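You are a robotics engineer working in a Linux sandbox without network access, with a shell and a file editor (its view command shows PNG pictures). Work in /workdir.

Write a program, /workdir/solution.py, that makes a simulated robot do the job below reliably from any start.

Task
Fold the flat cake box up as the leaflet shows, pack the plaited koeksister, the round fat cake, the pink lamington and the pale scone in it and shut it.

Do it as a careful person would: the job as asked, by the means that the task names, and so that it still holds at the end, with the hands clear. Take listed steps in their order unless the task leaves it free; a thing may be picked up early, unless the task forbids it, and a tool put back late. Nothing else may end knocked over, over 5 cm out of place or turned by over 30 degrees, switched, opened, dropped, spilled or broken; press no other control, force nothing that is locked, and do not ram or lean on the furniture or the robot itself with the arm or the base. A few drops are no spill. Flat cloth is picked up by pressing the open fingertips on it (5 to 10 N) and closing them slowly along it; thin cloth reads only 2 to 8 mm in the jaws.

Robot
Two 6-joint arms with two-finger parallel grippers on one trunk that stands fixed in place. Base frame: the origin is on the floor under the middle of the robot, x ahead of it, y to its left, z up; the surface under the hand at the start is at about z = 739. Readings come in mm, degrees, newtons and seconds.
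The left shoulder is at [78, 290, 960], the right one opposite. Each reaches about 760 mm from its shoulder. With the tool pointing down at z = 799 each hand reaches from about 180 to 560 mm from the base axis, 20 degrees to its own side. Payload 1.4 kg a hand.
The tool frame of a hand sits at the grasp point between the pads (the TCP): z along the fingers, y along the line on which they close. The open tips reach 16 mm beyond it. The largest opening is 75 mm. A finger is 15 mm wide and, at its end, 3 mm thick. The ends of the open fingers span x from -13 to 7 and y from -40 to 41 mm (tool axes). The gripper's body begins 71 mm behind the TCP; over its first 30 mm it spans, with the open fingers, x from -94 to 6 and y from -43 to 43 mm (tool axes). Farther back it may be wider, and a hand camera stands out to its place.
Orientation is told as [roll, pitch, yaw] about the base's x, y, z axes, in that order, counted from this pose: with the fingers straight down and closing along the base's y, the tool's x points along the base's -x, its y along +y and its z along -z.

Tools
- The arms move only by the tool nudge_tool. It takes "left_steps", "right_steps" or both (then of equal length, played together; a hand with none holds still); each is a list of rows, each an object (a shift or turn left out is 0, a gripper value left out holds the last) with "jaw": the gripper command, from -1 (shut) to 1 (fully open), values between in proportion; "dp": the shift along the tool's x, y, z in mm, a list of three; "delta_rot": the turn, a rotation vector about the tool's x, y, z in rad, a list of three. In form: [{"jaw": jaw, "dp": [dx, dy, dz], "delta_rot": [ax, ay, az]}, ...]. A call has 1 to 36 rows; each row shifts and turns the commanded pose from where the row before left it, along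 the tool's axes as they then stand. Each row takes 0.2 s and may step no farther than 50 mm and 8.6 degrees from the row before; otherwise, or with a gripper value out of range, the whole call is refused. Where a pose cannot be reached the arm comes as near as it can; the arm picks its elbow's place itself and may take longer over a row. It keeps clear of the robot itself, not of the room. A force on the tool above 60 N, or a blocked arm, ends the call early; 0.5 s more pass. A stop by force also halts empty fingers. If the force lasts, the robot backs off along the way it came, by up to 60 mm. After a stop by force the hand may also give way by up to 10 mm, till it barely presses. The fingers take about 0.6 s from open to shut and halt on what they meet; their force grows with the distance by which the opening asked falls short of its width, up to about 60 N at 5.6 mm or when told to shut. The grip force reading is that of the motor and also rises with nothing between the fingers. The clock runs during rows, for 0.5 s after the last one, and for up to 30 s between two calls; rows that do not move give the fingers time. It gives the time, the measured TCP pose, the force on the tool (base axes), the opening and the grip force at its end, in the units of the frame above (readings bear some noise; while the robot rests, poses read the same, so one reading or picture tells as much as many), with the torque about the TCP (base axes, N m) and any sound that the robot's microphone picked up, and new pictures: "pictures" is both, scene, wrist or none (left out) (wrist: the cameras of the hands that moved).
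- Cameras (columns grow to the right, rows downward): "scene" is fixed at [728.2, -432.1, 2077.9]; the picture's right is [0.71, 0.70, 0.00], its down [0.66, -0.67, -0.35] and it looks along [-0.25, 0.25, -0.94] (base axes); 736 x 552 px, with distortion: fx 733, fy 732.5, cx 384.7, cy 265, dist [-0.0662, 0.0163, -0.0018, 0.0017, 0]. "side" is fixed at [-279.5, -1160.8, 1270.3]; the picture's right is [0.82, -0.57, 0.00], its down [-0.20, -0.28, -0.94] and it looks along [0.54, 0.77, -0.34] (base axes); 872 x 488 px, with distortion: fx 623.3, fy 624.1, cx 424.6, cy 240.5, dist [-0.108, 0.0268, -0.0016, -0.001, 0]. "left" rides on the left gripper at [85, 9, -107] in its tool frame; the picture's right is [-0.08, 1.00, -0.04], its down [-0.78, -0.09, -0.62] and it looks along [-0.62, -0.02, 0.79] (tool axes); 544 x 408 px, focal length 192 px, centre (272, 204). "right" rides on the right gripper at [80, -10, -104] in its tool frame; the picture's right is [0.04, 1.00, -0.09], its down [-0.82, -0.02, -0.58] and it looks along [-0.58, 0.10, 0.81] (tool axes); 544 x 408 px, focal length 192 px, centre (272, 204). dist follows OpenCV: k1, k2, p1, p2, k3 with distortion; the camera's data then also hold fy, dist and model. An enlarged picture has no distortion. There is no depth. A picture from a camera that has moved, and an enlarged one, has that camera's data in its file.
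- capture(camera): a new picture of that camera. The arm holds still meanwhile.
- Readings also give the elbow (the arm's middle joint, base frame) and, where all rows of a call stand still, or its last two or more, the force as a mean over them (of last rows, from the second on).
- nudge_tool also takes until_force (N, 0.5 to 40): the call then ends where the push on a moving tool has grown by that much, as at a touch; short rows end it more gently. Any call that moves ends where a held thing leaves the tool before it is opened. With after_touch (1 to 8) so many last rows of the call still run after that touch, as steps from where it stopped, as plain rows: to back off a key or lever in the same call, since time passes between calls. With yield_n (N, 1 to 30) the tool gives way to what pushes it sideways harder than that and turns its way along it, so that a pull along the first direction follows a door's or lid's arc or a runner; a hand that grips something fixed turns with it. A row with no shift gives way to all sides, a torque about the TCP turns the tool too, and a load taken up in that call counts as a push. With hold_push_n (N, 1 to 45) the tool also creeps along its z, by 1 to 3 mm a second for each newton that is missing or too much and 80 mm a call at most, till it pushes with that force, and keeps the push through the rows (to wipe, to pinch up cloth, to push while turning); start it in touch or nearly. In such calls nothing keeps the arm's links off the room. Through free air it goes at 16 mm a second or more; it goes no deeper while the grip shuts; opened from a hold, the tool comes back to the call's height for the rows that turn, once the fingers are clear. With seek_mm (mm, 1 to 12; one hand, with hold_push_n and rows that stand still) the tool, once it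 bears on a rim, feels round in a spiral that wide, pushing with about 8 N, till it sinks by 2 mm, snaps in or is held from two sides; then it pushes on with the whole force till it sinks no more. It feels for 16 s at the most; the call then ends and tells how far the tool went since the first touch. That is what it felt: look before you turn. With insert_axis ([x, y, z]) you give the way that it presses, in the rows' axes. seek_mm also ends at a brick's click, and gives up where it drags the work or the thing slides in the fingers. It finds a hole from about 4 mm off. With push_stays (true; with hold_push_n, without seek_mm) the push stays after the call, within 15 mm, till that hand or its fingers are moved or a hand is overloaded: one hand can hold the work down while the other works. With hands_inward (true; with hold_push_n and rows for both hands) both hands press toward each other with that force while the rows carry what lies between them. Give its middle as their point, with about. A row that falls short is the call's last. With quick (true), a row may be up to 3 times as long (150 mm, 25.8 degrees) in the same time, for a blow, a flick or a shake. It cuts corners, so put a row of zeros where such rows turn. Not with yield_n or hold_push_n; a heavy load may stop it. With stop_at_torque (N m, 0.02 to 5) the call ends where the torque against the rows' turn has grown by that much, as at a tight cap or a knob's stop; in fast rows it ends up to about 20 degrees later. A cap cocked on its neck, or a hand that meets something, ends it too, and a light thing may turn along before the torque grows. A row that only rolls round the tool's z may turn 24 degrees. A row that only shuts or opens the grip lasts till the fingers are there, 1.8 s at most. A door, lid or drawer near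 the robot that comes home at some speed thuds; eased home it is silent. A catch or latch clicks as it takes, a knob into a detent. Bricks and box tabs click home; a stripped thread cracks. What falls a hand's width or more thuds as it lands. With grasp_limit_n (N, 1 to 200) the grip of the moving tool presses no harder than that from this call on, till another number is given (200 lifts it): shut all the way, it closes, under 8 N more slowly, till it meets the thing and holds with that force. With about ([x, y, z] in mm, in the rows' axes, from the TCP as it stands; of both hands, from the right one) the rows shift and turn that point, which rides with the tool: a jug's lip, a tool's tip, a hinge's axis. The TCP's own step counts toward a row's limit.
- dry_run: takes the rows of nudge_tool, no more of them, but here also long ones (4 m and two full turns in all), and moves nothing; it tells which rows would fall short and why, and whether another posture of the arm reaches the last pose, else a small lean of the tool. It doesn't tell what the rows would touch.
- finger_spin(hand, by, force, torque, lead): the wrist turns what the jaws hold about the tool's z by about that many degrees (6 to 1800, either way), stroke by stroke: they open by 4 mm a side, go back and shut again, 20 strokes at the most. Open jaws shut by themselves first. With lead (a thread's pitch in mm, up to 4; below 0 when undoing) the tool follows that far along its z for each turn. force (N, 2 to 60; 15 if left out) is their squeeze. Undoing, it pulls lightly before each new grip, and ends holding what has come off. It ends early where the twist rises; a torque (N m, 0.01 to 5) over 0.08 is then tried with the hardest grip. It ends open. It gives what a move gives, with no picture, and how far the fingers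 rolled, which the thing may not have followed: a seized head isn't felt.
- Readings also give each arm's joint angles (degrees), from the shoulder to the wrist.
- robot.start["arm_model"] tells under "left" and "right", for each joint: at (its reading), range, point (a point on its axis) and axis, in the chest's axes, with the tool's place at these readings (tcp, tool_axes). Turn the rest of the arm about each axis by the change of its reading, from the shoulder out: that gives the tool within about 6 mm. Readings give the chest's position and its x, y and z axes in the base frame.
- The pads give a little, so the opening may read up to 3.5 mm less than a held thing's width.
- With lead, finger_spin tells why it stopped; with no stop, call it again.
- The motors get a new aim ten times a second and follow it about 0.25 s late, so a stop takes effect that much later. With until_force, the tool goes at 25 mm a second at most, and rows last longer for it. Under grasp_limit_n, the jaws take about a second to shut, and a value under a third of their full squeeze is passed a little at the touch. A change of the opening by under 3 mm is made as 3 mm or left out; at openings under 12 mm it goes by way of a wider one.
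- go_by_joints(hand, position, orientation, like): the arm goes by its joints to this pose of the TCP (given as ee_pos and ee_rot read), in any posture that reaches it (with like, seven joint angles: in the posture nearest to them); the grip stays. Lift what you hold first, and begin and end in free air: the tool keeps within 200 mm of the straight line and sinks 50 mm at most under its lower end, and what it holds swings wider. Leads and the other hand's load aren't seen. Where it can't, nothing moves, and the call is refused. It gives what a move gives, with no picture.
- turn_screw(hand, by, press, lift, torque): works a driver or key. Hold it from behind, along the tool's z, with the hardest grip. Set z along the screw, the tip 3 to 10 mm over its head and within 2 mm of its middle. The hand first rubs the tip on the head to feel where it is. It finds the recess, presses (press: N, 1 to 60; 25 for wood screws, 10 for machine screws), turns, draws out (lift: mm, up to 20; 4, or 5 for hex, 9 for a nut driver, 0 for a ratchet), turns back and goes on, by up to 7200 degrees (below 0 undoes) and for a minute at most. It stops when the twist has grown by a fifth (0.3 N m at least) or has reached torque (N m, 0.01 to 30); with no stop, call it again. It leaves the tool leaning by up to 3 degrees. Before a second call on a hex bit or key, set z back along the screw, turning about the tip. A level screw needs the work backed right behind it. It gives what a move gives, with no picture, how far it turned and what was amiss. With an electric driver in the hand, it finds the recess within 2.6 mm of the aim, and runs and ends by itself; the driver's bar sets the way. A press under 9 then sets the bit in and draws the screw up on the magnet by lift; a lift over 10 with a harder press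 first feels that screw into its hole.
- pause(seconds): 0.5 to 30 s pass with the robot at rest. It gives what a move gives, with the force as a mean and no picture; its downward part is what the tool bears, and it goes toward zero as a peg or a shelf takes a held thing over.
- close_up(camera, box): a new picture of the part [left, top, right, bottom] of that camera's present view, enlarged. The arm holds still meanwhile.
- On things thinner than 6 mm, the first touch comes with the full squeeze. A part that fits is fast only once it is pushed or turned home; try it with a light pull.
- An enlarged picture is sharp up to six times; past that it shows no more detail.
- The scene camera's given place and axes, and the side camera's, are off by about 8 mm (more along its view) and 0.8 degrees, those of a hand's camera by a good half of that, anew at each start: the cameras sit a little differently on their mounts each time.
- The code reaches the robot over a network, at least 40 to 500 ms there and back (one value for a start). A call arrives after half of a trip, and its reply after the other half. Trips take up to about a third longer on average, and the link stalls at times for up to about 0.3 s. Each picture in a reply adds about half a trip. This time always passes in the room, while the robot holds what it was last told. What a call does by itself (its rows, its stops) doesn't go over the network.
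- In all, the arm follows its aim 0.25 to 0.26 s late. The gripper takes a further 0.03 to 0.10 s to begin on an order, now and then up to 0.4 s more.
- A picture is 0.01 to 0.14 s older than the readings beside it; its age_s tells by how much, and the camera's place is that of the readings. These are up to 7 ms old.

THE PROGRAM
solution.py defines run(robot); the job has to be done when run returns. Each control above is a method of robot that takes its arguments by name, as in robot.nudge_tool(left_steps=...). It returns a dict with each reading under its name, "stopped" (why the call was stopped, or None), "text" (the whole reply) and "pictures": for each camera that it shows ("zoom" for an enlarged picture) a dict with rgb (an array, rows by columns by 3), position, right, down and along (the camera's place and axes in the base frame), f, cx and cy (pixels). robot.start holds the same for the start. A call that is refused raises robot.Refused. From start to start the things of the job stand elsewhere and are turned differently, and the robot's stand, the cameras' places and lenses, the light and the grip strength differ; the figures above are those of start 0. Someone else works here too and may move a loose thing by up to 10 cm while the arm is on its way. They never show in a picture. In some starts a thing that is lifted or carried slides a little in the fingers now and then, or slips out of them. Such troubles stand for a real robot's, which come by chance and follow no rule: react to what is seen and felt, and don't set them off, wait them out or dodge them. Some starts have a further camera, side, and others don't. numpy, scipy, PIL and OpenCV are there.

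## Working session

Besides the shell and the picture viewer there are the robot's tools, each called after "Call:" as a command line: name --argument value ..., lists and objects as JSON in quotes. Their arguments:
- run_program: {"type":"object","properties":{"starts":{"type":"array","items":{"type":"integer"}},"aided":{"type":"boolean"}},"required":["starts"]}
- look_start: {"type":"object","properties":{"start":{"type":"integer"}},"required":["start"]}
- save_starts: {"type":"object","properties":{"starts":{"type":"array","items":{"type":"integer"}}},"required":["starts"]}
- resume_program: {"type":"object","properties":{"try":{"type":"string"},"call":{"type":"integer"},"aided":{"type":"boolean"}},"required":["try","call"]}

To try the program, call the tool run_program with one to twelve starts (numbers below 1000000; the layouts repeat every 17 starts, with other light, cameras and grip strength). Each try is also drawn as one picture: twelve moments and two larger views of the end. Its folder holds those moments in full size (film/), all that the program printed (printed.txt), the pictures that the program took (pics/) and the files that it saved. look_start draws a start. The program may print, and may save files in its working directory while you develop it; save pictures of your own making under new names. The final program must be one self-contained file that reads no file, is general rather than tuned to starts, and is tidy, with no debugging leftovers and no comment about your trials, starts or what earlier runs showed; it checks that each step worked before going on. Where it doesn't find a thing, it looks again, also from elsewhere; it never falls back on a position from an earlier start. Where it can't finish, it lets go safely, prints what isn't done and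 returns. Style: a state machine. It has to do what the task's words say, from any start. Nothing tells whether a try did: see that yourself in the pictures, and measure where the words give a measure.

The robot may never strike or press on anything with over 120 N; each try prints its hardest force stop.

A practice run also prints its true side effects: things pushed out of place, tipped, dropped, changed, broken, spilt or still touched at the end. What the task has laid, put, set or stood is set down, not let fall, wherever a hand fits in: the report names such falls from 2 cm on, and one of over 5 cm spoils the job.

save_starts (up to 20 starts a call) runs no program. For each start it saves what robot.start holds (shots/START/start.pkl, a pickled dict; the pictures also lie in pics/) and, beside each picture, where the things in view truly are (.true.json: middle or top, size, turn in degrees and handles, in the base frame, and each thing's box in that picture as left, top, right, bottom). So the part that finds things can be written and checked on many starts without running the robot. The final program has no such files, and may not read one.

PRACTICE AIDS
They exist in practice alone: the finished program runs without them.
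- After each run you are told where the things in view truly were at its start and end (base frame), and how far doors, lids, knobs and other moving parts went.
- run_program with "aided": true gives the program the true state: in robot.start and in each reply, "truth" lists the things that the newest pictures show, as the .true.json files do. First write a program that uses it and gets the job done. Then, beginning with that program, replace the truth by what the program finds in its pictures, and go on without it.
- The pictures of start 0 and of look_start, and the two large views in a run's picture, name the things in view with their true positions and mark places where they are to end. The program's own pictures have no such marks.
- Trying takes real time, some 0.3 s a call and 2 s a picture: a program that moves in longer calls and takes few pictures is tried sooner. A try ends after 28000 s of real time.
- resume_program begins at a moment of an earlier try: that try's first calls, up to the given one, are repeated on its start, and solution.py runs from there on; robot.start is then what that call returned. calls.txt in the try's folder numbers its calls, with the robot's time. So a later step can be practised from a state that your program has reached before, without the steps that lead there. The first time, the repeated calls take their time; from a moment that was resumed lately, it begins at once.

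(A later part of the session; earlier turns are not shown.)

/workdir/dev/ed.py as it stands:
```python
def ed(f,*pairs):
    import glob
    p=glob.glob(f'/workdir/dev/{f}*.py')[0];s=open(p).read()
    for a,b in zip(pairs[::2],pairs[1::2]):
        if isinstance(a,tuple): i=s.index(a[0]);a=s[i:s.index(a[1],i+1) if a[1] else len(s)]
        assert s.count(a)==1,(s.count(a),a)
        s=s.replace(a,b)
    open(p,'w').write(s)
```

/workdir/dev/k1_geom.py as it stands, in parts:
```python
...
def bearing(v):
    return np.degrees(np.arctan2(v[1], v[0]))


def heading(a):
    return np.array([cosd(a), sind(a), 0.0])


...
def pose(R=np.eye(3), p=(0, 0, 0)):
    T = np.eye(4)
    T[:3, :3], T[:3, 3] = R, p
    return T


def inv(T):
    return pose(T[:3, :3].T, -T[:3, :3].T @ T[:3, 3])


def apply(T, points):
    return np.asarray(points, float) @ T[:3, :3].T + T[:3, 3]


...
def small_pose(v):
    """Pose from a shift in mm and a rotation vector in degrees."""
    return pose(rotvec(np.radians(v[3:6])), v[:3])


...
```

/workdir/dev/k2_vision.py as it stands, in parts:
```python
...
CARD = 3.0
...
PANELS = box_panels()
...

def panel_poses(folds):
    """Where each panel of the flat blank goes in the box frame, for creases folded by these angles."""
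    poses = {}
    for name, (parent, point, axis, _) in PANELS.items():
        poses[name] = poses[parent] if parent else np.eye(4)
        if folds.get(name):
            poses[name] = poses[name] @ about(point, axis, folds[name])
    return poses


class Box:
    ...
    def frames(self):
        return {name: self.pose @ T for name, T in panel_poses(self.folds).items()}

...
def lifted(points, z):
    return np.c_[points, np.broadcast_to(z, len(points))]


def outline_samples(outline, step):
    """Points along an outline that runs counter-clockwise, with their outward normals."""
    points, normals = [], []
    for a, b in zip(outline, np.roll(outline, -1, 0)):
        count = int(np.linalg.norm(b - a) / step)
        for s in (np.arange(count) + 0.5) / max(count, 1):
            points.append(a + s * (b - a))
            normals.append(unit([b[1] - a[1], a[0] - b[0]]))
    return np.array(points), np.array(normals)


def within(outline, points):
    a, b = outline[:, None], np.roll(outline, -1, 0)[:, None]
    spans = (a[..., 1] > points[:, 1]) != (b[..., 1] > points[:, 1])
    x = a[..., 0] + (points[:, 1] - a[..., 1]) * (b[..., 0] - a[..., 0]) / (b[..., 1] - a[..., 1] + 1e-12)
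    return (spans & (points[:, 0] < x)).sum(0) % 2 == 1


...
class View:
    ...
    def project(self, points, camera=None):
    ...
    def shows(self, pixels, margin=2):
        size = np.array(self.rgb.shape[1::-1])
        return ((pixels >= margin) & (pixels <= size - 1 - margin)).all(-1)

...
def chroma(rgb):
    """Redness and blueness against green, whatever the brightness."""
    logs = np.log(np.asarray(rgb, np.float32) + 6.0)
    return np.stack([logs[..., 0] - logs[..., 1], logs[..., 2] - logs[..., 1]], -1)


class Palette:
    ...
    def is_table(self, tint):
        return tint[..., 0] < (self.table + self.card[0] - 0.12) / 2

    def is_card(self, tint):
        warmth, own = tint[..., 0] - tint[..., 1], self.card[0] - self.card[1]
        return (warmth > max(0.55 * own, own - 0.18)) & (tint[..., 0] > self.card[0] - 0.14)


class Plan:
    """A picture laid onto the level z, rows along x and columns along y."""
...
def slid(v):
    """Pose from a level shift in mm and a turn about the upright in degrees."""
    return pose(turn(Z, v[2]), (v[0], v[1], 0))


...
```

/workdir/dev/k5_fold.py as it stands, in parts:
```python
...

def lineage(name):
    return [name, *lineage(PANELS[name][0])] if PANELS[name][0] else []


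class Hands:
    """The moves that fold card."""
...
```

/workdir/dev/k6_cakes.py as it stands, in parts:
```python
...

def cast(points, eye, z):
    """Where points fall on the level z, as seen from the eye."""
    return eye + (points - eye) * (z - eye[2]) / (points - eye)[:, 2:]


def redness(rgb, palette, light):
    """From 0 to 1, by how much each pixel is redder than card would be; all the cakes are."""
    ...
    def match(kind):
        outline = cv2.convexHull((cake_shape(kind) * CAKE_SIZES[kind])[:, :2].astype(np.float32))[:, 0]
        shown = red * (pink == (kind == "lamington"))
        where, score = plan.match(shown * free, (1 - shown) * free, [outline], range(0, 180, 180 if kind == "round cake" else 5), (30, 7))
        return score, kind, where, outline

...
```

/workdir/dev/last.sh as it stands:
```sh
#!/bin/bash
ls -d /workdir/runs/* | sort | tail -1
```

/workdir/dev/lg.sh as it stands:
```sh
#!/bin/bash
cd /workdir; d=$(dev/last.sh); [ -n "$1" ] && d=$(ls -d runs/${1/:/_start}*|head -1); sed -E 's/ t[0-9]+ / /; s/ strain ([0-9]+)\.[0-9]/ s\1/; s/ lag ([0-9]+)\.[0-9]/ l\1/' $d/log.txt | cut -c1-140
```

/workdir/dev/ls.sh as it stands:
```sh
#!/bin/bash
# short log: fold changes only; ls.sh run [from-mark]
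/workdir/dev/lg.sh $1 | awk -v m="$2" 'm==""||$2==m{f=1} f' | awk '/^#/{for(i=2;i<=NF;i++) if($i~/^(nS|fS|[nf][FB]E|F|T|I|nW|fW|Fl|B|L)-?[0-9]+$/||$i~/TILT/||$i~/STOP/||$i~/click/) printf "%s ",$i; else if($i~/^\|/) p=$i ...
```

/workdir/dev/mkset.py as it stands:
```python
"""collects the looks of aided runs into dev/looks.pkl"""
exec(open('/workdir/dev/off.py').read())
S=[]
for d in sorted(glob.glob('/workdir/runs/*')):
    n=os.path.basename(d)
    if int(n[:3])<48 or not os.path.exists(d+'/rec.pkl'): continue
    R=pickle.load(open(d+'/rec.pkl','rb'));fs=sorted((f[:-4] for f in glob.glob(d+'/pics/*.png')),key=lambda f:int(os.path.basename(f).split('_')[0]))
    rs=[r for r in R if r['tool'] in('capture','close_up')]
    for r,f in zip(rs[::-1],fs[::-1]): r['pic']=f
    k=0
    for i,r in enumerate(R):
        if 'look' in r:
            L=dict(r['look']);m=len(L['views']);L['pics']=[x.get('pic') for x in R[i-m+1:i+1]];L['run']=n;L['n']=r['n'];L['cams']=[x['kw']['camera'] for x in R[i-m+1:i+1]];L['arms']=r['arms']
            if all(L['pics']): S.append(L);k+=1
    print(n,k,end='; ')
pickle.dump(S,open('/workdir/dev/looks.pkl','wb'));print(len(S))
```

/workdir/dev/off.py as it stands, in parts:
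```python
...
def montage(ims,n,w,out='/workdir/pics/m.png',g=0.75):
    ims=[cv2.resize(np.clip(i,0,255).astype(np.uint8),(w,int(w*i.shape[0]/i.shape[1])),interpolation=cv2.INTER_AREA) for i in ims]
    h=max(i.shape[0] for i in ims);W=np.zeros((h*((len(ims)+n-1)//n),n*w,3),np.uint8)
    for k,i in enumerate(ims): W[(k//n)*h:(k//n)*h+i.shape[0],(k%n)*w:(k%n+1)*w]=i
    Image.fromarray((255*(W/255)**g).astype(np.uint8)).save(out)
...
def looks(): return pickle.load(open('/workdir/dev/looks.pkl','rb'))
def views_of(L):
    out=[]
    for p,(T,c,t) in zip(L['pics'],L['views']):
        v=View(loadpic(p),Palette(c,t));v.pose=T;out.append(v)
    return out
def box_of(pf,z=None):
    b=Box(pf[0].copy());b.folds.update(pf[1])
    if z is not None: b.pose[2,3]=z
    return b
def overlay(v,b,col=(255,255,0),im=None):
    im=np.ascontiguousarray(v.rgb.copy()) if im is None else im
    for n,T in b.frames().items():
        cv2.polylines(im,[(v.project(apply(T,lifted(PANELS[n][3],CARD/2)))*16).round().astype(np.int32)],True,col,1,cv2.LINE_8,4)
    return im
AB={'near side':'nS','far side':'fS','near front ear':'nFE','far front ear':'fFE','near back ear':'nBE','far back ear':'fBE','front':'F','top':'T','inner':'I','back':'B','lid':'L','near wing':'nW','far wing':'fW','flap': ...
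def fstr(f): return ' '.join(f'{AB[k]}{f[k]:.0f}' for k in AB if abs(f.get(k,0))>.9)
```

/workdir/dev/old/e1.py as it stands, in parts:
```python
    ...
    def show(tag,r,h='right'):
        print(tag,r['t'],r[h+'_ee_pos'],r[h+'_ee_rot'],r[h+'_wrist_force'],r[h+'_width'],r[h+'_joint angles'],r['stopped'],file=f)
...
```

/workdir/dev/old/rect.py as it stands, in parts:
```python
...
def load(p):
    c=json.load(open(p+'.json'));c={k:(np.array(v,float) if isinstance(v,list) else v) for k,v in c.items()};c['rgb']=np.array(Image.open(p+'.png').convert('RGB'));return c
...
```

View /workdir/pics/m.png

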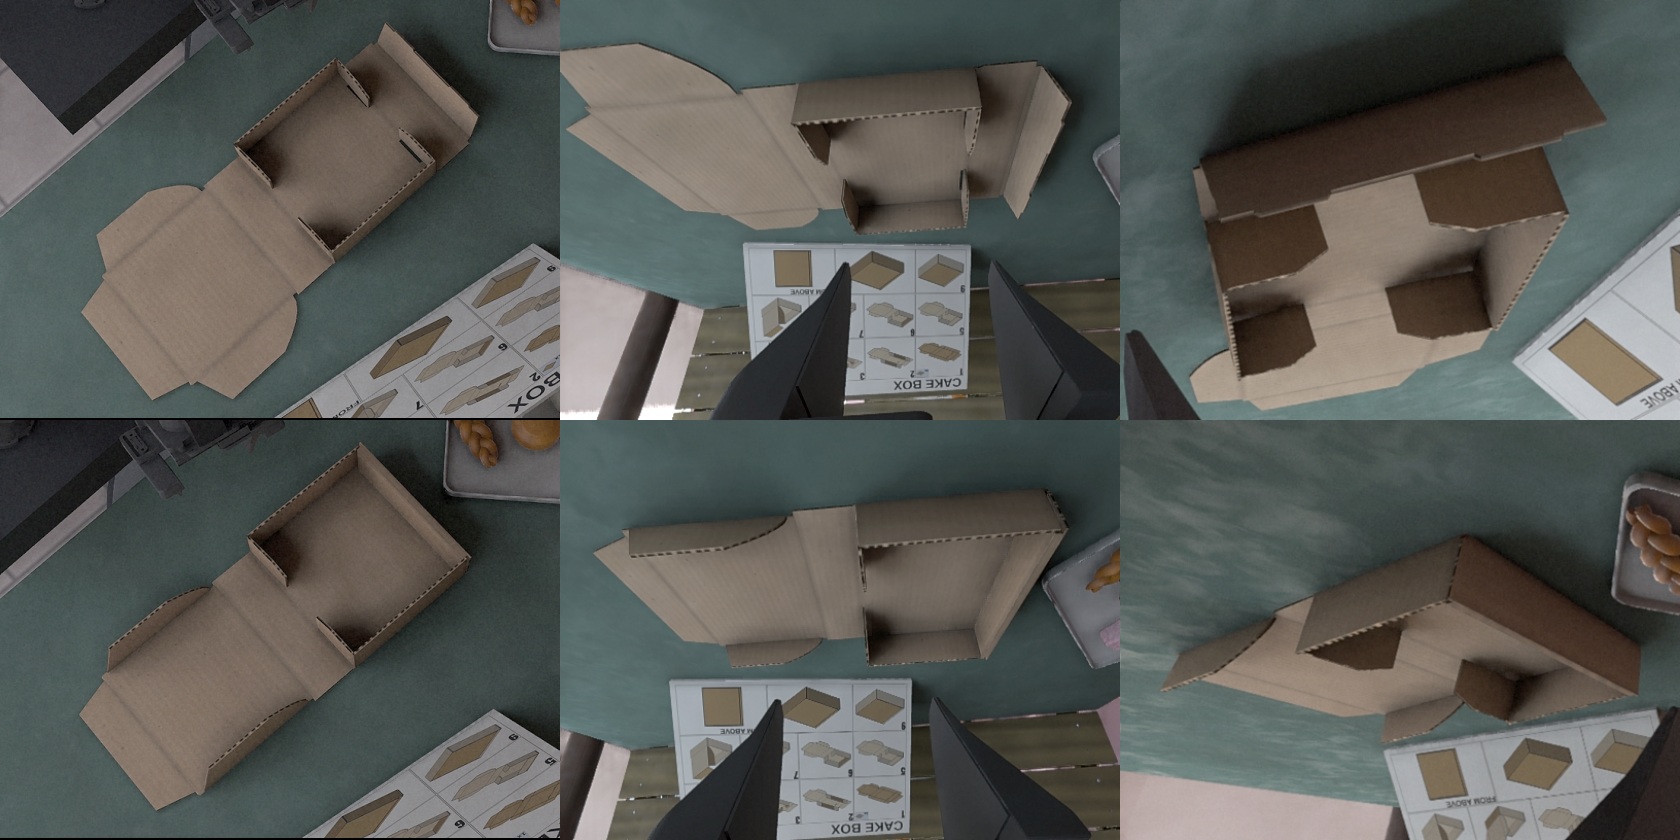

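```bash
cd /workdir; sed -n 1,95p dev/k1_geom.py | grep -v '^$' | grep -A4 -E '^(def (turn|about|small_pose|pose|apply|inv|unit|exp_rot)|import|from)' | head -60; cat dev/mk.sh
cat > dev/k4_track.py <<'E'


# ---------------------------------------------------------------- following the box as it is folded

NAMES = list(PANELS)
FOLD_RANGES = {name: (-80, 130) if "ear" in name else (0, 130) for name in NAMES[1:] if name != "top"}
DIRECTIONS = 16


def blank_map():
    """The number of the panel at each square millimetre of the flat blank, or -1; the origin is at (400, 400)."""
    numbers = np.full((800, 800), -1, np.int32)
    for k, panel in enumerate(PANELS.values()):
        low, high = panel[3].min(0).astype(int) - 1, panel[3].max(0).astype(int) + 1
        cells = np.mgrid[low[0]:high[0], low[1]:high[1]].reshape(2, -1)
        numbers[tuple(cells[:, within(panel[3], cells.T + 0.5)] + 400)] = k
    return numbers


BLANK_MAP = blank_map()


def panel_at(points):
    cells = np.clip(points + 400, 0, 799).astype(int)
    return BLANK_MAP[cells[..., 0], cells[..., 1]]


def blank_edges():
    """Points on both faces along the cut edges, and on the outer face along the creases: panels, places, normals, creases."""
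    rows = []
    for k, (parent, _, _, outline) in enumerate(PANELS.values()):
        for count, (point, normal) in enumerate(zip(*outline_samples(outline, 4.5))):
            beyond = panel_at(point + normal)
            if beyond < 0 or (NAMES[beyond] == parent and count % 2 == 0):
                rows.append((k, (*point, count % 2 * CARD), (*normal, 0), beyond >= 0))
    return map(np.array, zip(*rows))


EDGE_PANELS, EDGE_POINTS, EDGE_NORMALS, EDGE_CREASES = blank_edges()


class Shape:
    """The box's edges in the room."""

    def __init__(self, where, folds):
        self.frames = where @ np.array(list(panel_poses(folds).values()))
        self.turns = self.frames[EDGE_PANELS, :3, :3]
        self.points = self.turned(EDGE_POINTS) + self.frames[EDGE_PANELS, :3, 3]
        self.normals = self.turned(EDGE_NORMALS)
        self.faces = self.turns[..., 2] * np.sign(EDGE_POINTS[:, 2:] - CARD / 2)
        self.tangents = self.turned(EDGE_NORMALS[:, (1, 0, 2)] * (-1, 1, 0))
        self.sharp = ~EDGE_CREASES | (np.array([folds[name] for name in NAMES])[EDGE_PANELS] > 25)

    def turned(self, vectors):
        return np.einsum("nij,nj->ni", self.turns, vectors)

    def seen_from(self, eye):
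        """The numbers of the edge points that no panel hides from the eye."""
        rays = eye - self.points
        facing = np.flatnonzero(self.sharp & (((rays * self.normals).sum(1) > 0) | ((rays * self.faces).sum(1) > 0)))
        local = (np.r_[[eye], self.points[facing]] - self.frames[:, None, :3, 3]) @ self.frames[:, :3, :3] - CARD / 2 * Z
        eyes, points = local[:, :1], local[:, 1:]
        share = points[..., 2] / (points[..., 2] - eyes[..., 2] + 1e-9)
        met = panel_at(points[..., :2] + share[..., None] * (eyes - points)[..., :2])
        return facing[~((met == np.arange(len(NAMES))[:, None]) & (met != EDGE_PANELS[facing]) & (share > 0) & (share < 1)).any(0)]


class Edges:
    """How strong an edge of card a view shows at each pixel and in each direction; above 1 it stands out from the grain."""

    def __init__(self, view):
        self.view, self.camera = view, view.pose
        tint = chroma(cv2.GaussianBlur(view.rgb, (0, 0), 1.5))
        card, self.bare = view.palette.is_card(tint), view.palette.is_table(tint)
        self.plain = ndimage.maximum_filter(card | self.bare, 5)
        self.near_card = ndimage.maximum_filter(ndimage.minimum_filter(card, 3), 15)
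        roots = cv2.GaussianBlur(np.sqrt(view.rgb + 4) @ np.float32([(0.4, 1), (0.4, -1), (0.2, 0)]), (0, 0), 0.8)
        slopes = [cv2.Sobel(roots, -1, *order) for order in ((1, 0), (0, 1))]
        offsets = np.stack(np.mgrid[-5:6, -5:6][::-1], -1)
        layers = []
        for normal in (heading(180 * k / DIRECTIONS)[:2].astype(np.float32) for k in range(DIRECTIONS)):
            stroke = np.exp(-2 * (offsets @ normal) ** 2 - (offsets ** 2).sum(-1) / 24)
            across = cv2.filter2D(slopes[0] * normal[0] + slopes[1] * normal[1], -1, stroke / stroke.sum())
            layers.append(cv2.magnitude(*cv2.split(across)))
        self.strength = np.array(layers) * self.near_card / np.float32(P['r0'] * np.median(layers[0]) + P['r1'])
        self.nearby = np.array([cv2.GaussianBlur(cv2.dilate(layer ** 2 / (1 + layer ** 2), np.ones((3, 3))), (0, 0), 1.0)
                                for layer in self.strength])

    def expected(self, shape):
        """The edge points that should show: their numbers, pixels, normals in the picture, directions and lengths."""
        seen = shape.seen_from(self.camera[:3, 3])
        pixels, ahead = self.view.project(shape.points[seen] + np.multiply.outer((0, 1), shape.tangents[seen]), self.camera)
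        shown = self.view.shows(pixels, 4)
        normals = (ahead - pixels)[shown, ::-1] * (-1, 1)
        lengths = np.linalg.norm(normals, axis=1) + 1e-9
        directions = np.round(np.arctan2(normals[:, 1], normals[:, 0]) / np.pi * DIRECTIONS).astype(int) % DIRECTIONS
        return seen[shown], pixels[shown], normals / lengths[:, None], directions, np.minimum(lengths, 1)

    def cells(self, pixels):
        columns, rows = np.moveaxis(np.clip(pixels.round().astype(int), 0, np.array(self.bare.shape[::-1]) - 1), -1, 0)
        return rows, columns

    def support(self, shape):
        """For each panel, how much the picture speaks for its place, and how much of its edge should show."""
        seen, pixels, _, directions, lengths = self.expected(shape)
        inside = self.view.project(shape.points[seen] - 4 * shape.normals[seen] - CARD / 2 * shape.faces[seen], self.camera)
        cells = self.cells(pixels)
        lengths = lengths * self.plain[cells]
        votes = self.nearby[(directions, *cells)] - np.where(EDGE_CREASES[seen], P['bc'], P['b']) - P['t'] * self.bare[self.cells(inside)]
        return np.array([np.bincount(EDGE_PANELS[seen], weights, len(NAMES)) for weights in (votes * lengths, lengths)])

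    def aim(self, shape):
        """Turn the camera by the shift of the picture that lays the expected edges best on those that show."""
        _, pixels, _, directions, lengths = self.expected(shape)
        shifts = np.mgrid[-18:19:2, -18:19:2].reshape(2, -1).T
        scores = self.nearby[(directions, *self.cells(pixels + shifts[:, None]))] @ lengths
        right, down = np.degrees(shifts[np.argmax(scores - np.linalg.norm(shifts, axis=1))] / self.view.focal)
        return np.array([0, 0, 0, down, -right, 0])

    def matches(self, shape, reach):
        """The edge points that show within some pixels of their places: their numbers, where they show, and normals."""
        seen, pixels, normals, directions, lengths = self.expected(shape)
        offsets = np.arange(-reach - 0.5, reach + 0.6, 0.5)
        lines = pixels[:, None] + offsets[:, None] * normals[:, None]
        strength = ndimage.map_coordinates(self.strength, np.broadcast_arrays(directions[:, None], lines[..., 1], lines[..., 0]), order=1)
        peaks = strength[:, 1:-1] * (strength[:, 1:-1] > np.maximum(strength[:, :-2], strength[:, 2:]))
        best = np.argmax(np.minimum(peaks, P['cap']) / (1 + (offsets[1:-1] / reach) ** 2 * P['near']), 1)
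        good = np.flatnonzero((peaks[np.arange(len(best)), best] > P['th']) & (lengths > 0.2))
        return seen[good], lines[good, best[good] + 1], normals[good]


class Tracker:
    """Fits the box's pose and folds to the scene camera's view, which comes first, and to those of the hands."""

    CAMERA_PLAY = np.array([1.5, 1.5, 1.5, 0.3, 0.3, 0.3])

    def __init__(self, box, views):
        self.pose, self.folds, self.thought = box.pose, dict(box.folds), dict(box.folds)
        self.pictures = [Edges(view) for view in views]
        self.slack = np.zeros((len(views), 6))

    def support(self, **folds):
        shape = Shape(self.pose, {**self.folds, **folds})
        return sum(picture.support(shape) for picture in self.pictures)

    def locate(self):
        """Find the box roughly by its outline against the table."""
        view, middle = self.pictures[0].view, self.pose[:3, 3]
        plan = Plan(view, middle[2], middle - 520, middle + 520, 3.0)
        outlines = [apply(inv(self.pose), cast(apply(self.pose @ T, lifted(PANELS[name][3], CARD / 2)), view.pose[:3, 3], middle[2]))[:, :2]
                    for name, T in panel_poses(self.folds).items()]
        for angles in (range(-36, 37, 6), np.arange(-4, 4.1)):
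            self.pose = plan.match(view.palette.is_card(plan.tint), view.palette.is_table(plan.tint), outlines,
                                   bearing(self.pose[:, 0]) + np.array(angles), (20, 16))[0]

    def refine(self, reach, count, fold_play):
        """One round of fitting to the edges found in the first so many pictures."""
        found = [picture.matches(Shape(self.pose, self.folds), reach) for picture in self.pictures[:count]]
        play = np.r_[8, 8, 3, np.full(len(NAMES) - 1, fold_play), np.zeros(6), np.tile(self.CAMERA_PLAY, len(self.slack) - 1)]

        def changed(v):
            shift, bends, slack = np.split(v * play, [3, len(NAMES) + 2])
            return self.pose @ slid(shift), {name: self.folds[name] + bend for name, bend in zip(NAMES, (0, *bends))}, self.slack + slack.reshape(-1, 6)

        def misses(v):
            where, folds, slack = changed(v)
            points = Shape(where, folds).points
            return np.concatenate([((picture.view.project(points[seen], picture.view.pose @ small_pose(off)) - pixels) * normals).sum(1)
                                   for picture, off, (seen, pixels, normals) in zip(self.pictures, slack, found)])

        v = np.zeros(len(play))
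        now = misses(v)
        slopes = np.array([misses(0.01 * row) - now if scale else 0 * now for row, scale in zip(np.eye(len(v)), play)]) / 0.01
        drift = np.r_[0, 0, 0, [(self.folds[name] - self.thought[name]) / (fold_play or 1) for name in NAMES[1:]], (self.slack / self.CAMERA_PLAY).ravel()]
        for scale in np.linspace(reach, reach / 3, 6):
            weighted = slopes * P['w'] / (1 + ((now + v @ slopes) / scale) ** 2) ** 2
            v = -np.linalg.solve(weighted @ slopes.T + np.eye(len(v)), weighted @ now + drift)
        self.pose, self.folds, self.slack = changed(v)
        self.place_cameras()

    def place_cameras(self):
        for picture, off in zip(self.pictures, self.slack):
            picture.camera = picture.view.pose @ small_pose(off)

    def scan(self, name):
        """Try a crease at all its angles, and take the one that the pictures clearly speak for."""
        angles = np.r_[self.folds[name], np.arange(*FOLD_RANGES[name], 1.5 if name in ("back", "lid") else 3.5)]
        scores = [self.support(**{name: angle})[0].sum() - P['p0'] * min(abs(angle - angles[0]) / 10, 1) - P['p1'] * abs(angle - angles[0]) for angle in angles]
        if np.argmax(scores):
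            self.folds[name] = self.thought[name] = angles[np.argmax(scores)]

    def fit(self):
        """Gives how well the pictures bear the result out."""
        self.locate()
        for reach in (7, 4):
            self.refine(reach, 1, 0)
        self.slack[1:] = [picture.aim(Shape(self.pose, self.folds)) for picture in self.pictures[1:]]
        self.place_cameras()
        self.refine(4, len(self.pictures), 0)
        for doubt in P['doubt']:
            for name in FOLD_RANGES:
                votes, lengths = self.support()[:, [name in lineage(other) for other in NAMES]]
                if votes[0] < doubt * lengths[0] or votes.sum() < doubt * lengths.sum():
                    self.scan(name)
            for reach in (4, 3):
                self.refine(reach, len(self.pictures), 10)
        return np.divide(*self.support().sum(1) + (0, 1))
E
cat > /tmp/e.py <<'E'
exec(open('/workdir/dev/ed.py').read())
c='''def cast(points, eye, z):
    """Where points fall on the level z, as seen from the eye."""
    return eye + (points - eye) * (z - eye[2]) / (points - eye)[:, 2:]


'''
l='''def lineage(name):
    return [name, *lineage(PANELS[name][0])] if PANELS[name][0] else []


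'''
ed('k6',c,'');ed('k5',l,'')
ed('k2','def outline_samples(',c+'def outline_samples(','def panel_poses(',l.replace('    return','    """The panel, and those by which it hangs on the bottom."""\n    return')+'def panel_poses(')
E
python3 /tmp/e.py
cat > dev/tt.py <<'E'
"""tracker test: tt.py step [k=v ...]"""
import os;os.environ['OMP_NUM_THREADS']=os.environ['OPENBLAS_NUM_THREADS']='1'
exec(open('/workdir/dev/off.py').read());cv2.setNumThreads(1)
P=dict(r0=3.5,r1=0.2,b=0.45,bc=0.3,t=0.5,cap=3,near=2,th=0.9,w=0.2,p0=1.5,p1=0.02,doubt=(0.3,0.22))
def stale_fixed(S):
    for L in S: L['ok']=[k for k in AB if k in L['fresh'] or (k=='back' and 'lid' in L['fresh'])]
    return S
def one(i):
    L=S[i];V=views_of(L);t=time.process_time();T=Tracker(box_of(L['prior']),V);q=T.fit();t=time.process_time()-t
    d=inv(L['true'][0])@T.pose
    return dict(i=i,q=q,t=t,d=np.r_[d[:2,3],bearing(d[:,0])],e={k:T.folds[k]-L['true'][1].get(k,0) for k in AB},folds=T.folds,pose=T.pose,slack=T.slack)
S=stale_fixed(looks())
if __name__=='__main__':
    import multiprocessing as mp
    sel=eval(sys.argv[1])
    for a in sys.argv[2:]: k,v=a.split('=');P[k]=eval(v)
    with mp.Pool(2) as p: R=p.map(one,[i for i in sel if i<len(S)],1)
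    pickle.dump(R,open('/tmp/tt.pkl','wb'));n=0
    for r in R:
        L=S[r['i']];bad={k:v for k,v in r['e'].items() if abs(v)>(20 if k in('top','inner') else 7) and k in L['ok'] and not('front ear' in k and L['true'][1].get('front',0)>80)}
        if bad or np.abs(r['d']).max()>3.5 or r['q']<0.15:
            n+=1
            if n<P.get('show',25): print(r['i'],L['run'],'q%.2f'%r['q'],r['d'].round(1),' '.join(f"{AB[k]}:{L['prior'][1][k]:.0f}>{r['folds'][k]:.0f}({L['true'][1][k]:.0f})" for k in bad))
    D=np.array([r['d'] for r in R]);print('bad',n,'of',len(R),'t %.1f max %.1f'%(np.mean([r['t'] for r in R]),max(r['t'] for r in R)),'q',np.percentile([r['q'] for r in R],(0,5,50)),'pose',np.median(D,0),np.percentile(np.abs(D),90,axis=0))
    print(' '.join('%s %.1f/%.1f'%(AB[k],np.median(e),np.percentile(np.abs(e),90)) for k in AB for e in [[r['e'][k] for r in R if k in S[r['i']]['ok'] and abs(S[r['i']]['true'][1][k])>2]] if e))
E
python3 dev/tt.py 'range(0,400,5)'
```

```text
import itertools
import re
from collections import namedtuple
import cv2
import numpy as np
from scipy import ndimage
from scipy.optimize import least_squares
from scipy.spatial.distance import cdist
from scipy.spatial.transform import Rotation
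# ---------------------------------------------------------------- geometry
X, Y, Z = np.eye(3)
TOOL_DOWN = np.diag([-1.0, 1.0, -1.0])
def unit(v):
    v = np.asarray(v, float)
    return v / (np.linalg.norm(v, axis=-1, keepdims=True) + 1e-12)
def sind(a):
    return np.sin(np.radians(a))
--
def turn(axis, degrees):
    return rotvec(np.asarray(axis, float) * np.radians(degrees))
def log_rot(R):
    return Rotation.from_matrix(R).as_rotvec()
def pose(R=np.eye(3), p=(0, 0, 0)):
    T = np.eye(4)
    T[:3, :3], T[:3, 3] = R, p
    return T
def inv(T):
    return pose(T[:3, :3].T, -T[:3, :3].T @ T[:3, 3])
def apply(T, points):
    return np.asarray(points, float) @ T[:3, :3].T + T[:3, 3]
def about(point, axis, degrees):
    R = turn(axis, degrees)
    return pose(R, np.asarray(point, float) - R @ point)
def shifted(T, by):
    return pose(T[:3, :3], T[:3, 3] + by)
def small_pose(v):
    """Pose from a shift in mm and a rotation vector in degrees."""
    return pose(rotvec(np.radians(v[3:6])), v[:3])
def blend(A, B, s):
    R = A[:3, :3] @ rotvec(s * log_rot(A[:3, :3].T @ B[:3, :3]))
#!/bin/bash
# dev/mk.sh exp.py : build solution.py from library + debug hooks + experiment (defines main(robot))
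cd /workdir; cat dev/k[0-9]*_*.py dev/dbg.py "$@" > solution.py; python3 -m py_compile solution.py
30 048_start9 q0.51 [1.7 2.1 0.5] F:90>7(15) T:85>85(8) I:95>18(93)
90 057_start0 q0.45 [-0.3 -0.1 -0.4] nW:0>35(0)
100 057_start0 q0.45 [ 0.1  0.5 -0.5] T:20>27(65) I:38>53(14)
145 057_start12 q0.48 [-0.1  0.4  0.9] I:33>43(78)
300 058_start1 q0.48 [-1.6  0.3 -0.4] F:90>117(90)
395 058_start5 q0.44 [-0.2  2.3  0.1] F:90>100(90) Fl:19>26(19)
bad 6 of 80 t 0.7 max 1.2 q [0.44 0.46 0.51] pose [-0.04  0.12  0.14] [0.94 1.   0.75]
nS -0.1/0.9 fS 0.2/1.1 nFE 0.3/1.8 fFE 0.3/1.5 nBE 1.0/1.4 fBE 0.6/1.1 F -0.4/4.8 T -0.5/8.3 I -0.2/10.7 B -0.3/0.9 L -1.1/1.4 nW 1.7/2.4 fW 0.6/2.0 Fl 0.1/1.9
```

```bash
cd /workdir; python3 dev/tt.py 'range(400)' show=50
```

```text
11 048_start9 q0.45 [0.5 1.5 0.8] fS:97>130(90) fFE:-0>-1(-22) fBE:-0>1(-22)
26 048_start9 q0.42 [1.2 1.8 0.2] F:25>131(0) I:61>58(87)
30 048_start9 q0.51 [1.7 2.1 0.5] F:90>7(15) T:85>85(8) I:95>18(93)
34 048_start9 q0.20 [ 1.3 48.3  0.4] nBE:88>1(88) fBE:89>-4(89) F:90>130(22) T:85>83(8) nW:0>47(0)
37 049_start9 q0.47 [-0.2  0.8  0.1] T:85>77(29) I:95>38(88)
38 050_start9 q0.53 [-1.1  0.1 -0. ] T:7>9(30)
41 052_start9 q0.43 [-0.1  0.7 -0.1] nFE:92>103(92) fFE:89>126(89) I:120>127(88)
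44 052_start9 q0.45 [-0.1  0.7  0.2] F:90>48(86) I:120>127(87)
48 053_start9 q0.51 [-0.6  0.1  0.3] F:50>52(86)
59 055_start9 q0.45 [-0.2  0.2  0.1] Fl:24>117(28)
90 057_start0 q0.45 [-0.3 -0.1 -0.4] nW:0>35(0)
98 057_start0 q0.45 [ 0.3 -0.  -0.7] nW:0>37(0)
99 057_start0 q0.44 [ 0.2  0.1 -0.5] nW:0>36(0)
100 057_start0 q0.45 [ 0.1  0.5 -0.5] T:20>27(65) I:38>53(14)
119 057_start1 q0.51 [-0.3 -0.4 -0.1] nBE:92>91(82)
145 057_start12 q0.48 [-0.1  0.4  0.9] I:33>43(78)
234 058_start0 q0.46 [ 0.6 -0.1 -0.7] nW:0>37(0)
237 058_start0 q0.45 [-0.1 -0.  -0.7] nW:0>35(0)
267 058_start1 q-0.20 [ 194.9 -162.5  -77.8] nS:91>-80(91) fS:90>67(89) nFE:-43>-56(11) nBE:92>90(37) fBE:90>27(89)
298 058_start1 q0.49 [-1.7  0.2  0.1] F:90>106(90)
299 058_start1 q0.19 [  2.6 -27.3  -3.6] F:90>74(90) B:90>114(50) L:64>66(42) Fl:57>47(57)
300 058_start1 q0.48 [-1.6  0.3 -0.4] F:90>117(90)
332 058_start2 q0.50 [ 0.   0.1 -0.3] fBE:0>-0(-15)
393 058_start5 q0.41 [0.3 0.2 0.7] fBE:90>80(90)
394 058_start5 q0.26 [ -0.6 -35.    0.2] nBE:91>132(90) F:90>57(90) I:96>35(97) B:90>114(49) L:65>64(44) Fl:60>60(19)
395 058_start5 q0.44 [-0.2  2.3  0.1] F:90>100(90) Fl:19>26(19)
396 058_start5 q0.25 [ -0.8 -32.5   0.7] F:90>70(90) I:97>30(97) B:88>89(49) L:92>91(51) Fl:88>88(25)
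bad 27 of 397 t 0.6 max 2.8 q [-0.2   0.45  0.51] pose [-0.03  0.07  0.17] [1.02 1.02 0.73]
nS -0.1/0.9 fS 0.1/1.1 nFE 0.3/2.9 fFE 0.2/2.3 nBE 0.9/1.5 fBE 0.7/1.3 F -0.4/2.3 T -0.6/8.0 I -0.1/12.4 B 0.0/1.1 L 0.4/27.3 nW 1.7/2.5 fW 0.7/2.4 Fl 0.2/4.6
```

```bash
cd /workdir; cat > dev/tv.py <<'E'
exec(open('/workdir/dev/off.py').read())
S=looks();R={r['i']:r for r in pickle.load(open('/tmp/tt.pkl','rb'))};ims=[]
for i in map(int,sys.argv[2:]):
    L=S[i];r=R[i];V=views_of(L);print(i,fstr(L['prior'][1]),'|',fstr(L['true'][1]),(inv(L['prior'][0])@L['true'][0])[:2,3])
    for v,s in zip(V,r['slack']):
        v.pose=v.pose@small_pose(s);ims.append(overlay(v,box_of((r['pose'],r['folds']))))
    ims+=[ims[-1]*0]*(3-len(V))
montage(ims,3,int(sys.argv[1]))
E
python3 dev/tv.py 430 234 267 59
```

```text
234 nS92 fS91 nFE93 fFE90 nBE93 fBE90 F24 I75 | nS92 fS92 nFE93 fFE90 nBE93 fBE90 F15 T2 I75 [ 0.03 -1.  ]
267 nS91 fS90 nFE-43 fFE-26 nBE92 fBE90 | nS91 fS89 nFE11 fFE-25 nBE37 fBE89 B-2 [-114.47   26.01]
59 nS89 fS92 nFE90 fFE90 nBE88 fBE89 F90 T80 I99 nW91 fW99 Fl24 | nS89 fS92 nFE90 fFE90 nBE88 fBE89 F90 T80 I99 nW91 fW99 Fl28 [ 0.31 -2.98]
```

View /workdir/pics/m.png

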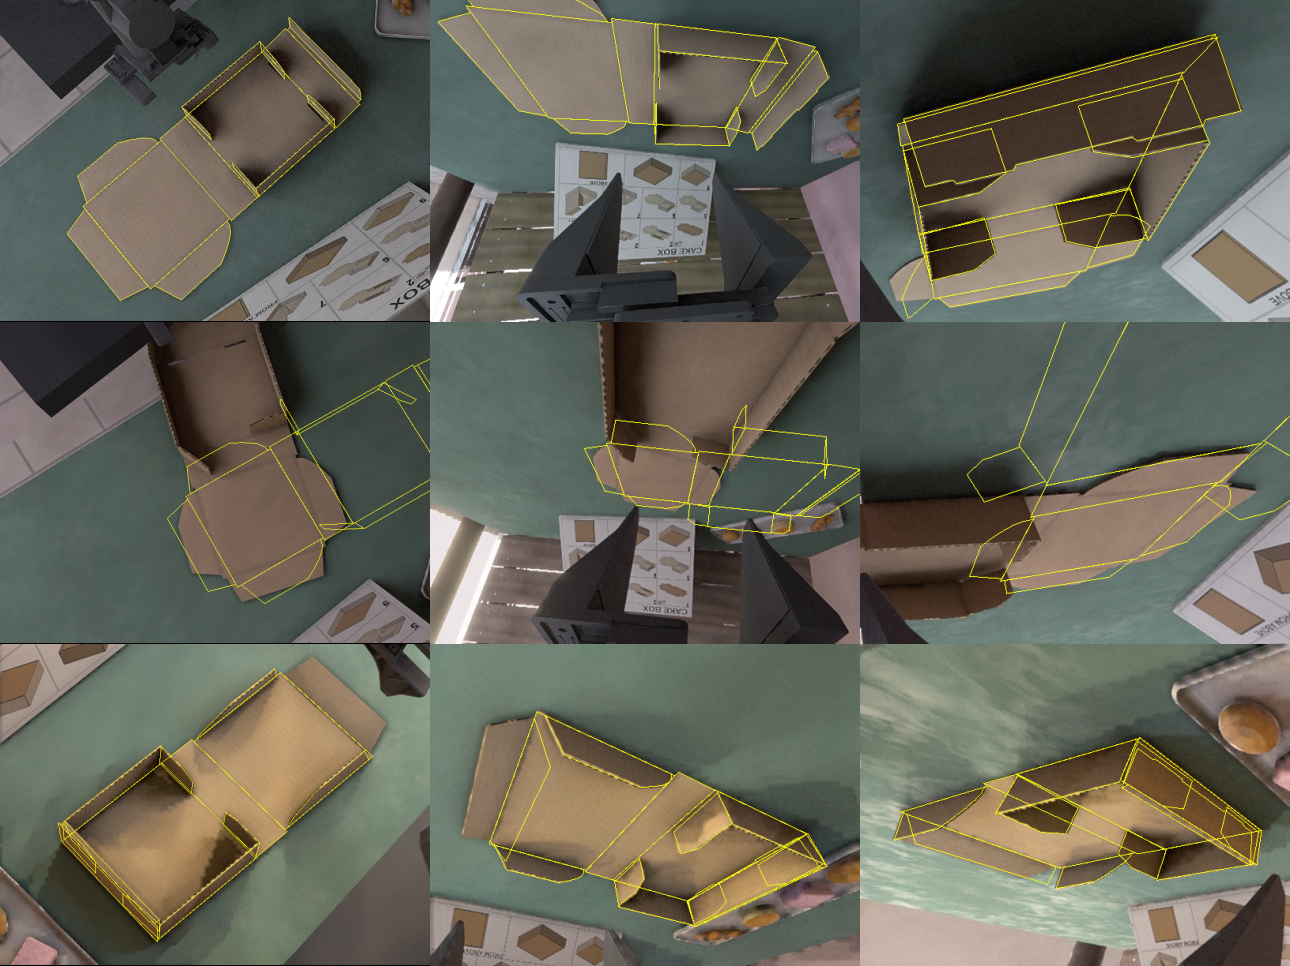

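```bash
cd /workdir; dev/lg.sh 058:1 | awk '/== fold_ears2 /{f=1} /== fold_ears4 /{f=0} f' | cut -c1-100 | head -22;  for s in 0 1 2 5; do dev/ls.sh 058:$s fold_sides | grep fold_ears | cut -c1-150; done
```

```text
== fold_ears2 189 cpu 9.9
place [ 381.8 -219.7  740. ] 0.0
stance near side 9.5 [-86.5   0.    0. ] [10. -0.  0.]
#190 r[-86 4 80] F[2 -1 0] w44 nFE11
#191 r[-86 4 37] F[0 0 1] w44
#192 r[-87 6 36] F[0 1 0] w2 g34
#193 r[-87 6 36] F[-2 -1 1] w2 g34 |398,-234 y1 TILT2 F2 nS92 nFE-5
#194 r[-83 3 83] F[-1 -2 -3] w44 |398,-234 y1 B0
#195 r[-133 42 189] F[1 -1 -1] w75
== fold_ears3 198 cpu 10.3
#199 r[-65 -108 68] F[-2 1 2] w50
#200 r[-67 -108 34] F[-1 1 0] w50
#201 r[-66 -107 31] F[0 0 1] w2 g55 |396,-235 y1 TILT1 nS90
#202 r[-55 -90 32] F[-2 1 13] w2 g55 |396,-235 y1 F1 nS91 nBE66
#203 r[-52 -74 31] F[2 -2 18] w2 g55 nS92 nBE94
#204 r[-58 -57 32] F[3 -4 19] w2 g55 nBE126
#205 r[-72 -47 33] F[4 -8 20] w2 g55 nBE157
#206 nS91
#207 r[-52 -75 32] F[0 -1 -2] w2 g55 |397,-234 y1 TILT1 nBE93
#208 r[-50 -75 69] F[0 0 -2] w36 |398,-234 y1 nS90
#209 r[-134 42 189] F[5 0 1] w75
fS89 fBE-16 fBE28 fBE71 fBE113 fS90 fBE153 fS89 fBE92 fBE90 |403,-226 y-5 == fold_ears1 163
nS90 nBE-14 nBE29 nBE71 nBE115 nBE159 TILT1 nBE94 |398,-224 y-5 == fold_ears2 177
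nFE-15 nFE28 nFE71 nFE114 nFE158 nFE93 |392,-224 y-4 == fold_ears3 191
fFE-27 fFE-1 fFE39 fFE78 fFE117 fS90 fFE153 fS88 fFE92 fFE91 |389,-225 y-3 == fold_ears4 205
 == fold_ears 205
fS89 fBE-15 fBE27 fBE70 fS91 fBE113 fBE152 fS90 fBE92 fBE90 |399,-233 y-1 == fold_ears1 175
nBE-42 nS90 nBE-16 TILT3 B3 nS93 nFE-40 nBE-7 TILT1 B0 L1 nS95 nFE2 nBE20 TILT1 B-3 L2 nFE20 nBE47 TILT1 nS92 nFE36 nBE82 TILT4 B-2 L-0 nS90 nFE22 nBE
[9.5] nFE11 TILT2 F2 nS92 nFE-5 B0 |398,-234 y1 == fold_ears3 198
TILT1 nS90 F1 nS91 nBE66 nS92 nBE94 nBE126 nBE157 nS91 TILT1 nBE93 nS90 |398,-234 y1 == fold_ears4 212
nFE-4 TILT1 B-1 nFE36 nS91 nFE76 B-0 nFE117 nFE158 TILT1 nFE95 nFE93 |395,-233 y2 == fold_ears5 226
fS88 fFE-7 fFE33 fFE74 fS90 fFE114 fFE148 fFE88 |398,-240 y7 == fold_ears6 240
 == fold_ears 240
fS89 fBE-16 fBE26 fS90 fBE69 fS92 fBE112 fBE151 fS90 fBE91 fBE90 |422,-236 y-1 == fold_ears1 228
nS89 nBE-16 TILT1 B1 nS90 nBE26 B0 nBE69 nS92 nBE112 nBE156 TILT1 nBE92 |415,-232 y0 == fold_ears2 242
nFE-40 nS90 nFE-15 TILT2 F2 B-2 nS90 nFE26 TILT1 F1 nS92 nFE39 B0 nFE77 B-2 nFE92 TILT2 B-0 nFE78 nFE53 |385,-252 y-15 == fold_ears3 256
[14.0] nS91 |429,-238 y0 == fold_ears4 265
TILT1 nS92 nFE78 nFE98 nFE126 nFE152 nS90 TILT1 nFE88 F-0 |421,-246 y-6 == fold_ears5 279
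[14.0] |430,-237 y0 == fold_ears6 288
fFE-37 fS88 fFE-12 fFE29 fS89 fFE71 fS91 fFE113 fFE150 TILT1 fS89 fFE89 |432,-242 y4 == fold_ears7 302
 == fold_ears 302
fBE-34 fS89 fBE-7 fBE34 fBE74 fBE114 fBE154 fBE91 |400,-326 y-1 == fold_ears1 183
nS89 nBE-15 nBE28 nBE70 nBE113 nBE158 nS90 nBE92 |394,-324 y0 == fold_ears2 197
nFE-15 nS89 nFE28 nFE70 nFE114 nFE158 TILT1 nFE94 |392,-325 y0 == fold_ears3 211
fFE-16 fFE27 fFE70 fFE113 fFE152 fFE91 |394,-329 y2 == fold_ears4 225
 == fold_ears 225
```

```bash
cd /workdir; dev/lg.sh 058:1 | awk '/== fold_ears1 /{f=1} /== fold_ears2 /{f=0} f' | cut -c1-110;  dev/lg.sh 058:2 | awk '/== fold_ears2 /{f=1} /== fold_ears3 /{f=0} f' | cut -c1-110; dev/lg.sh 058:2 | awk '/== fold_ears1 /{f=1} /== fold_ears2 /{f=0} f' | cut -c1-110; for s in 0 1 2 5 8 12; do dev/ls.sh 057:$s fold_sides | grep -E 'fold_ears[0-9]' | grep -oE '\|.*ears[0-9]' | tr '\n' ' '| sed 's/== fold_ears//g'; echo; done
```

```text
== fold_ears1 175 cpu 9.5
#176 r[-116 -105 66] F[5 -3 0] w50
#177 r[-99 -113 34] F[-4 1 -1] w50 nBE-42
#178 r[-98 -115 34] F[-1 1 0] w2 g55 |396,-230 y0 nS90 nBE-16
#179 r[-91 -124 11] F[-2 2 4] w2 g55 |330,-210 y33 TILT3 B3 nS93 nFE-40 nBE-7
#180 r[-68 -121 14] F[-3 1 1] w2 g55 |314,-211 y48 TILT1 B0 L1 nS95 nFE2 nBE20
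#181 r[-50 -110 17] F[0 -2 8] w2 g55 |294,-209 y63 TILT1 B-3 L2 nFE20 nBE47
#182 r[-39 -84 18] F[2 -10 5] w2 g55 |275,-198 y74 TILT1 nS92 nFE36 nBE82
#183 t379
#184 r[-68 -118 27] F[2 -5 -7] w2 g54 |284,-205 y68 TILT4 B-2 L-0 nS90 nFE22 nBE24
#185 r[-73 -97 68] F[0 0 -2] w36 |285,-205 y68 TILT2 nFE12 nBE37
#186 r[1 23 189] F[0 -1 -1] w75
== fold_ears2 242 cpu 12.7
#243 r[-113 110 66] F[-1 -2 1] w50
#244 r[-98 119 33] F[-3 -4 2] w50 nFE-40
#245 r[-96 121 32] F[-1 0 0] w2 g58 |414,-235 y0 nS90 nFE-15
#246 r[-65 119 27] F[-2 -2 10] w2 g58 |412,-236 y-1 TILT2 F2 B-2 nS90 nFE26
#247 r[-55 114 29] F[0 -1 11] w2 g58 |356,-260 y-31 TILT1 F1 nS92 nFE39
#248 r[-42 89 29] F[-4 -2 18] w2 g58 |351,-261 y-35 B0 nFE77
#249 r[-42 78 30] F[0 7 15] w2 g58 |297,-267 y-65 B-2 nFE92
#250 t530
#251 r[-41 89 31] F[0 -1 -3] w2 g59 |385,-251 y-15 TILT2 B-0 nFE78
#252 r[-43 88 68] F[-5 -4 -1] w36 |385,-252 y-15 nFE53
#253 r[-161 -18 186] F[-1 1 -3] w75
== fold_ears1 228 cpu 12.3
#229 r[-115 -106 67] F[-3 2 2] w50
#230 r[-98 -112 33] F[-4 2 0] w50
#231 r[-98 -113 33] F[0 0 1] w2 g57 |420,-233 y0 nS89 nBE-16
#232 r[-68 -111 31] F[3 1 13] w2 g57 |419,-234 y0 TILT1 B1 nS90 nBE26
#233 r[-50 -90 33] F[0 1 12] w2 g57 |419,-234 y0 B0 nBE69
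#234 r[-50 -63 32] F[-1 1 20] w2 g58 nS92 nBE112
#235 r[-69 -41 33] F[-1 0 19] w2 g58 nBE156
#236 t496
#237 r[-46 -78 32] F[5 1 0] w2 g57 |415,-232 y0 TILT1 nBE92
#238 r[-44 -78 69] F[1 1 -3] w36 |415,-232 y0
#239 r[-189 -139 190] F[3 -1 3] w75
|404,-226 y-5 1 |400,-224 y-5 2 |397,-224 y-5 3 |395,-226 y-3 4 
|398,-234 y-2 1 |376,-219 y9 2 |403,-235 y0 3 |402,-235 y0 4 |399,-236 y0 5 |420,-263 y17 6 |402,-238 y0 7 |408,-251 y6 8 

|394,-331 y-1 1 |386,-325 y1 2 |381,-326 y-1 3 |402,-333 y0 4 |404,-335 y1 5 
|425,-239 y-6 1 |418,-236 y-6 2 |414,-235 y-6 3 |411,-238 y-3 4 
|435,-233 y-1 1 |426,-227 y1 2 |417,-231 y-1 3 |429,-237 y0 4 |435,-245 y5 5 
```

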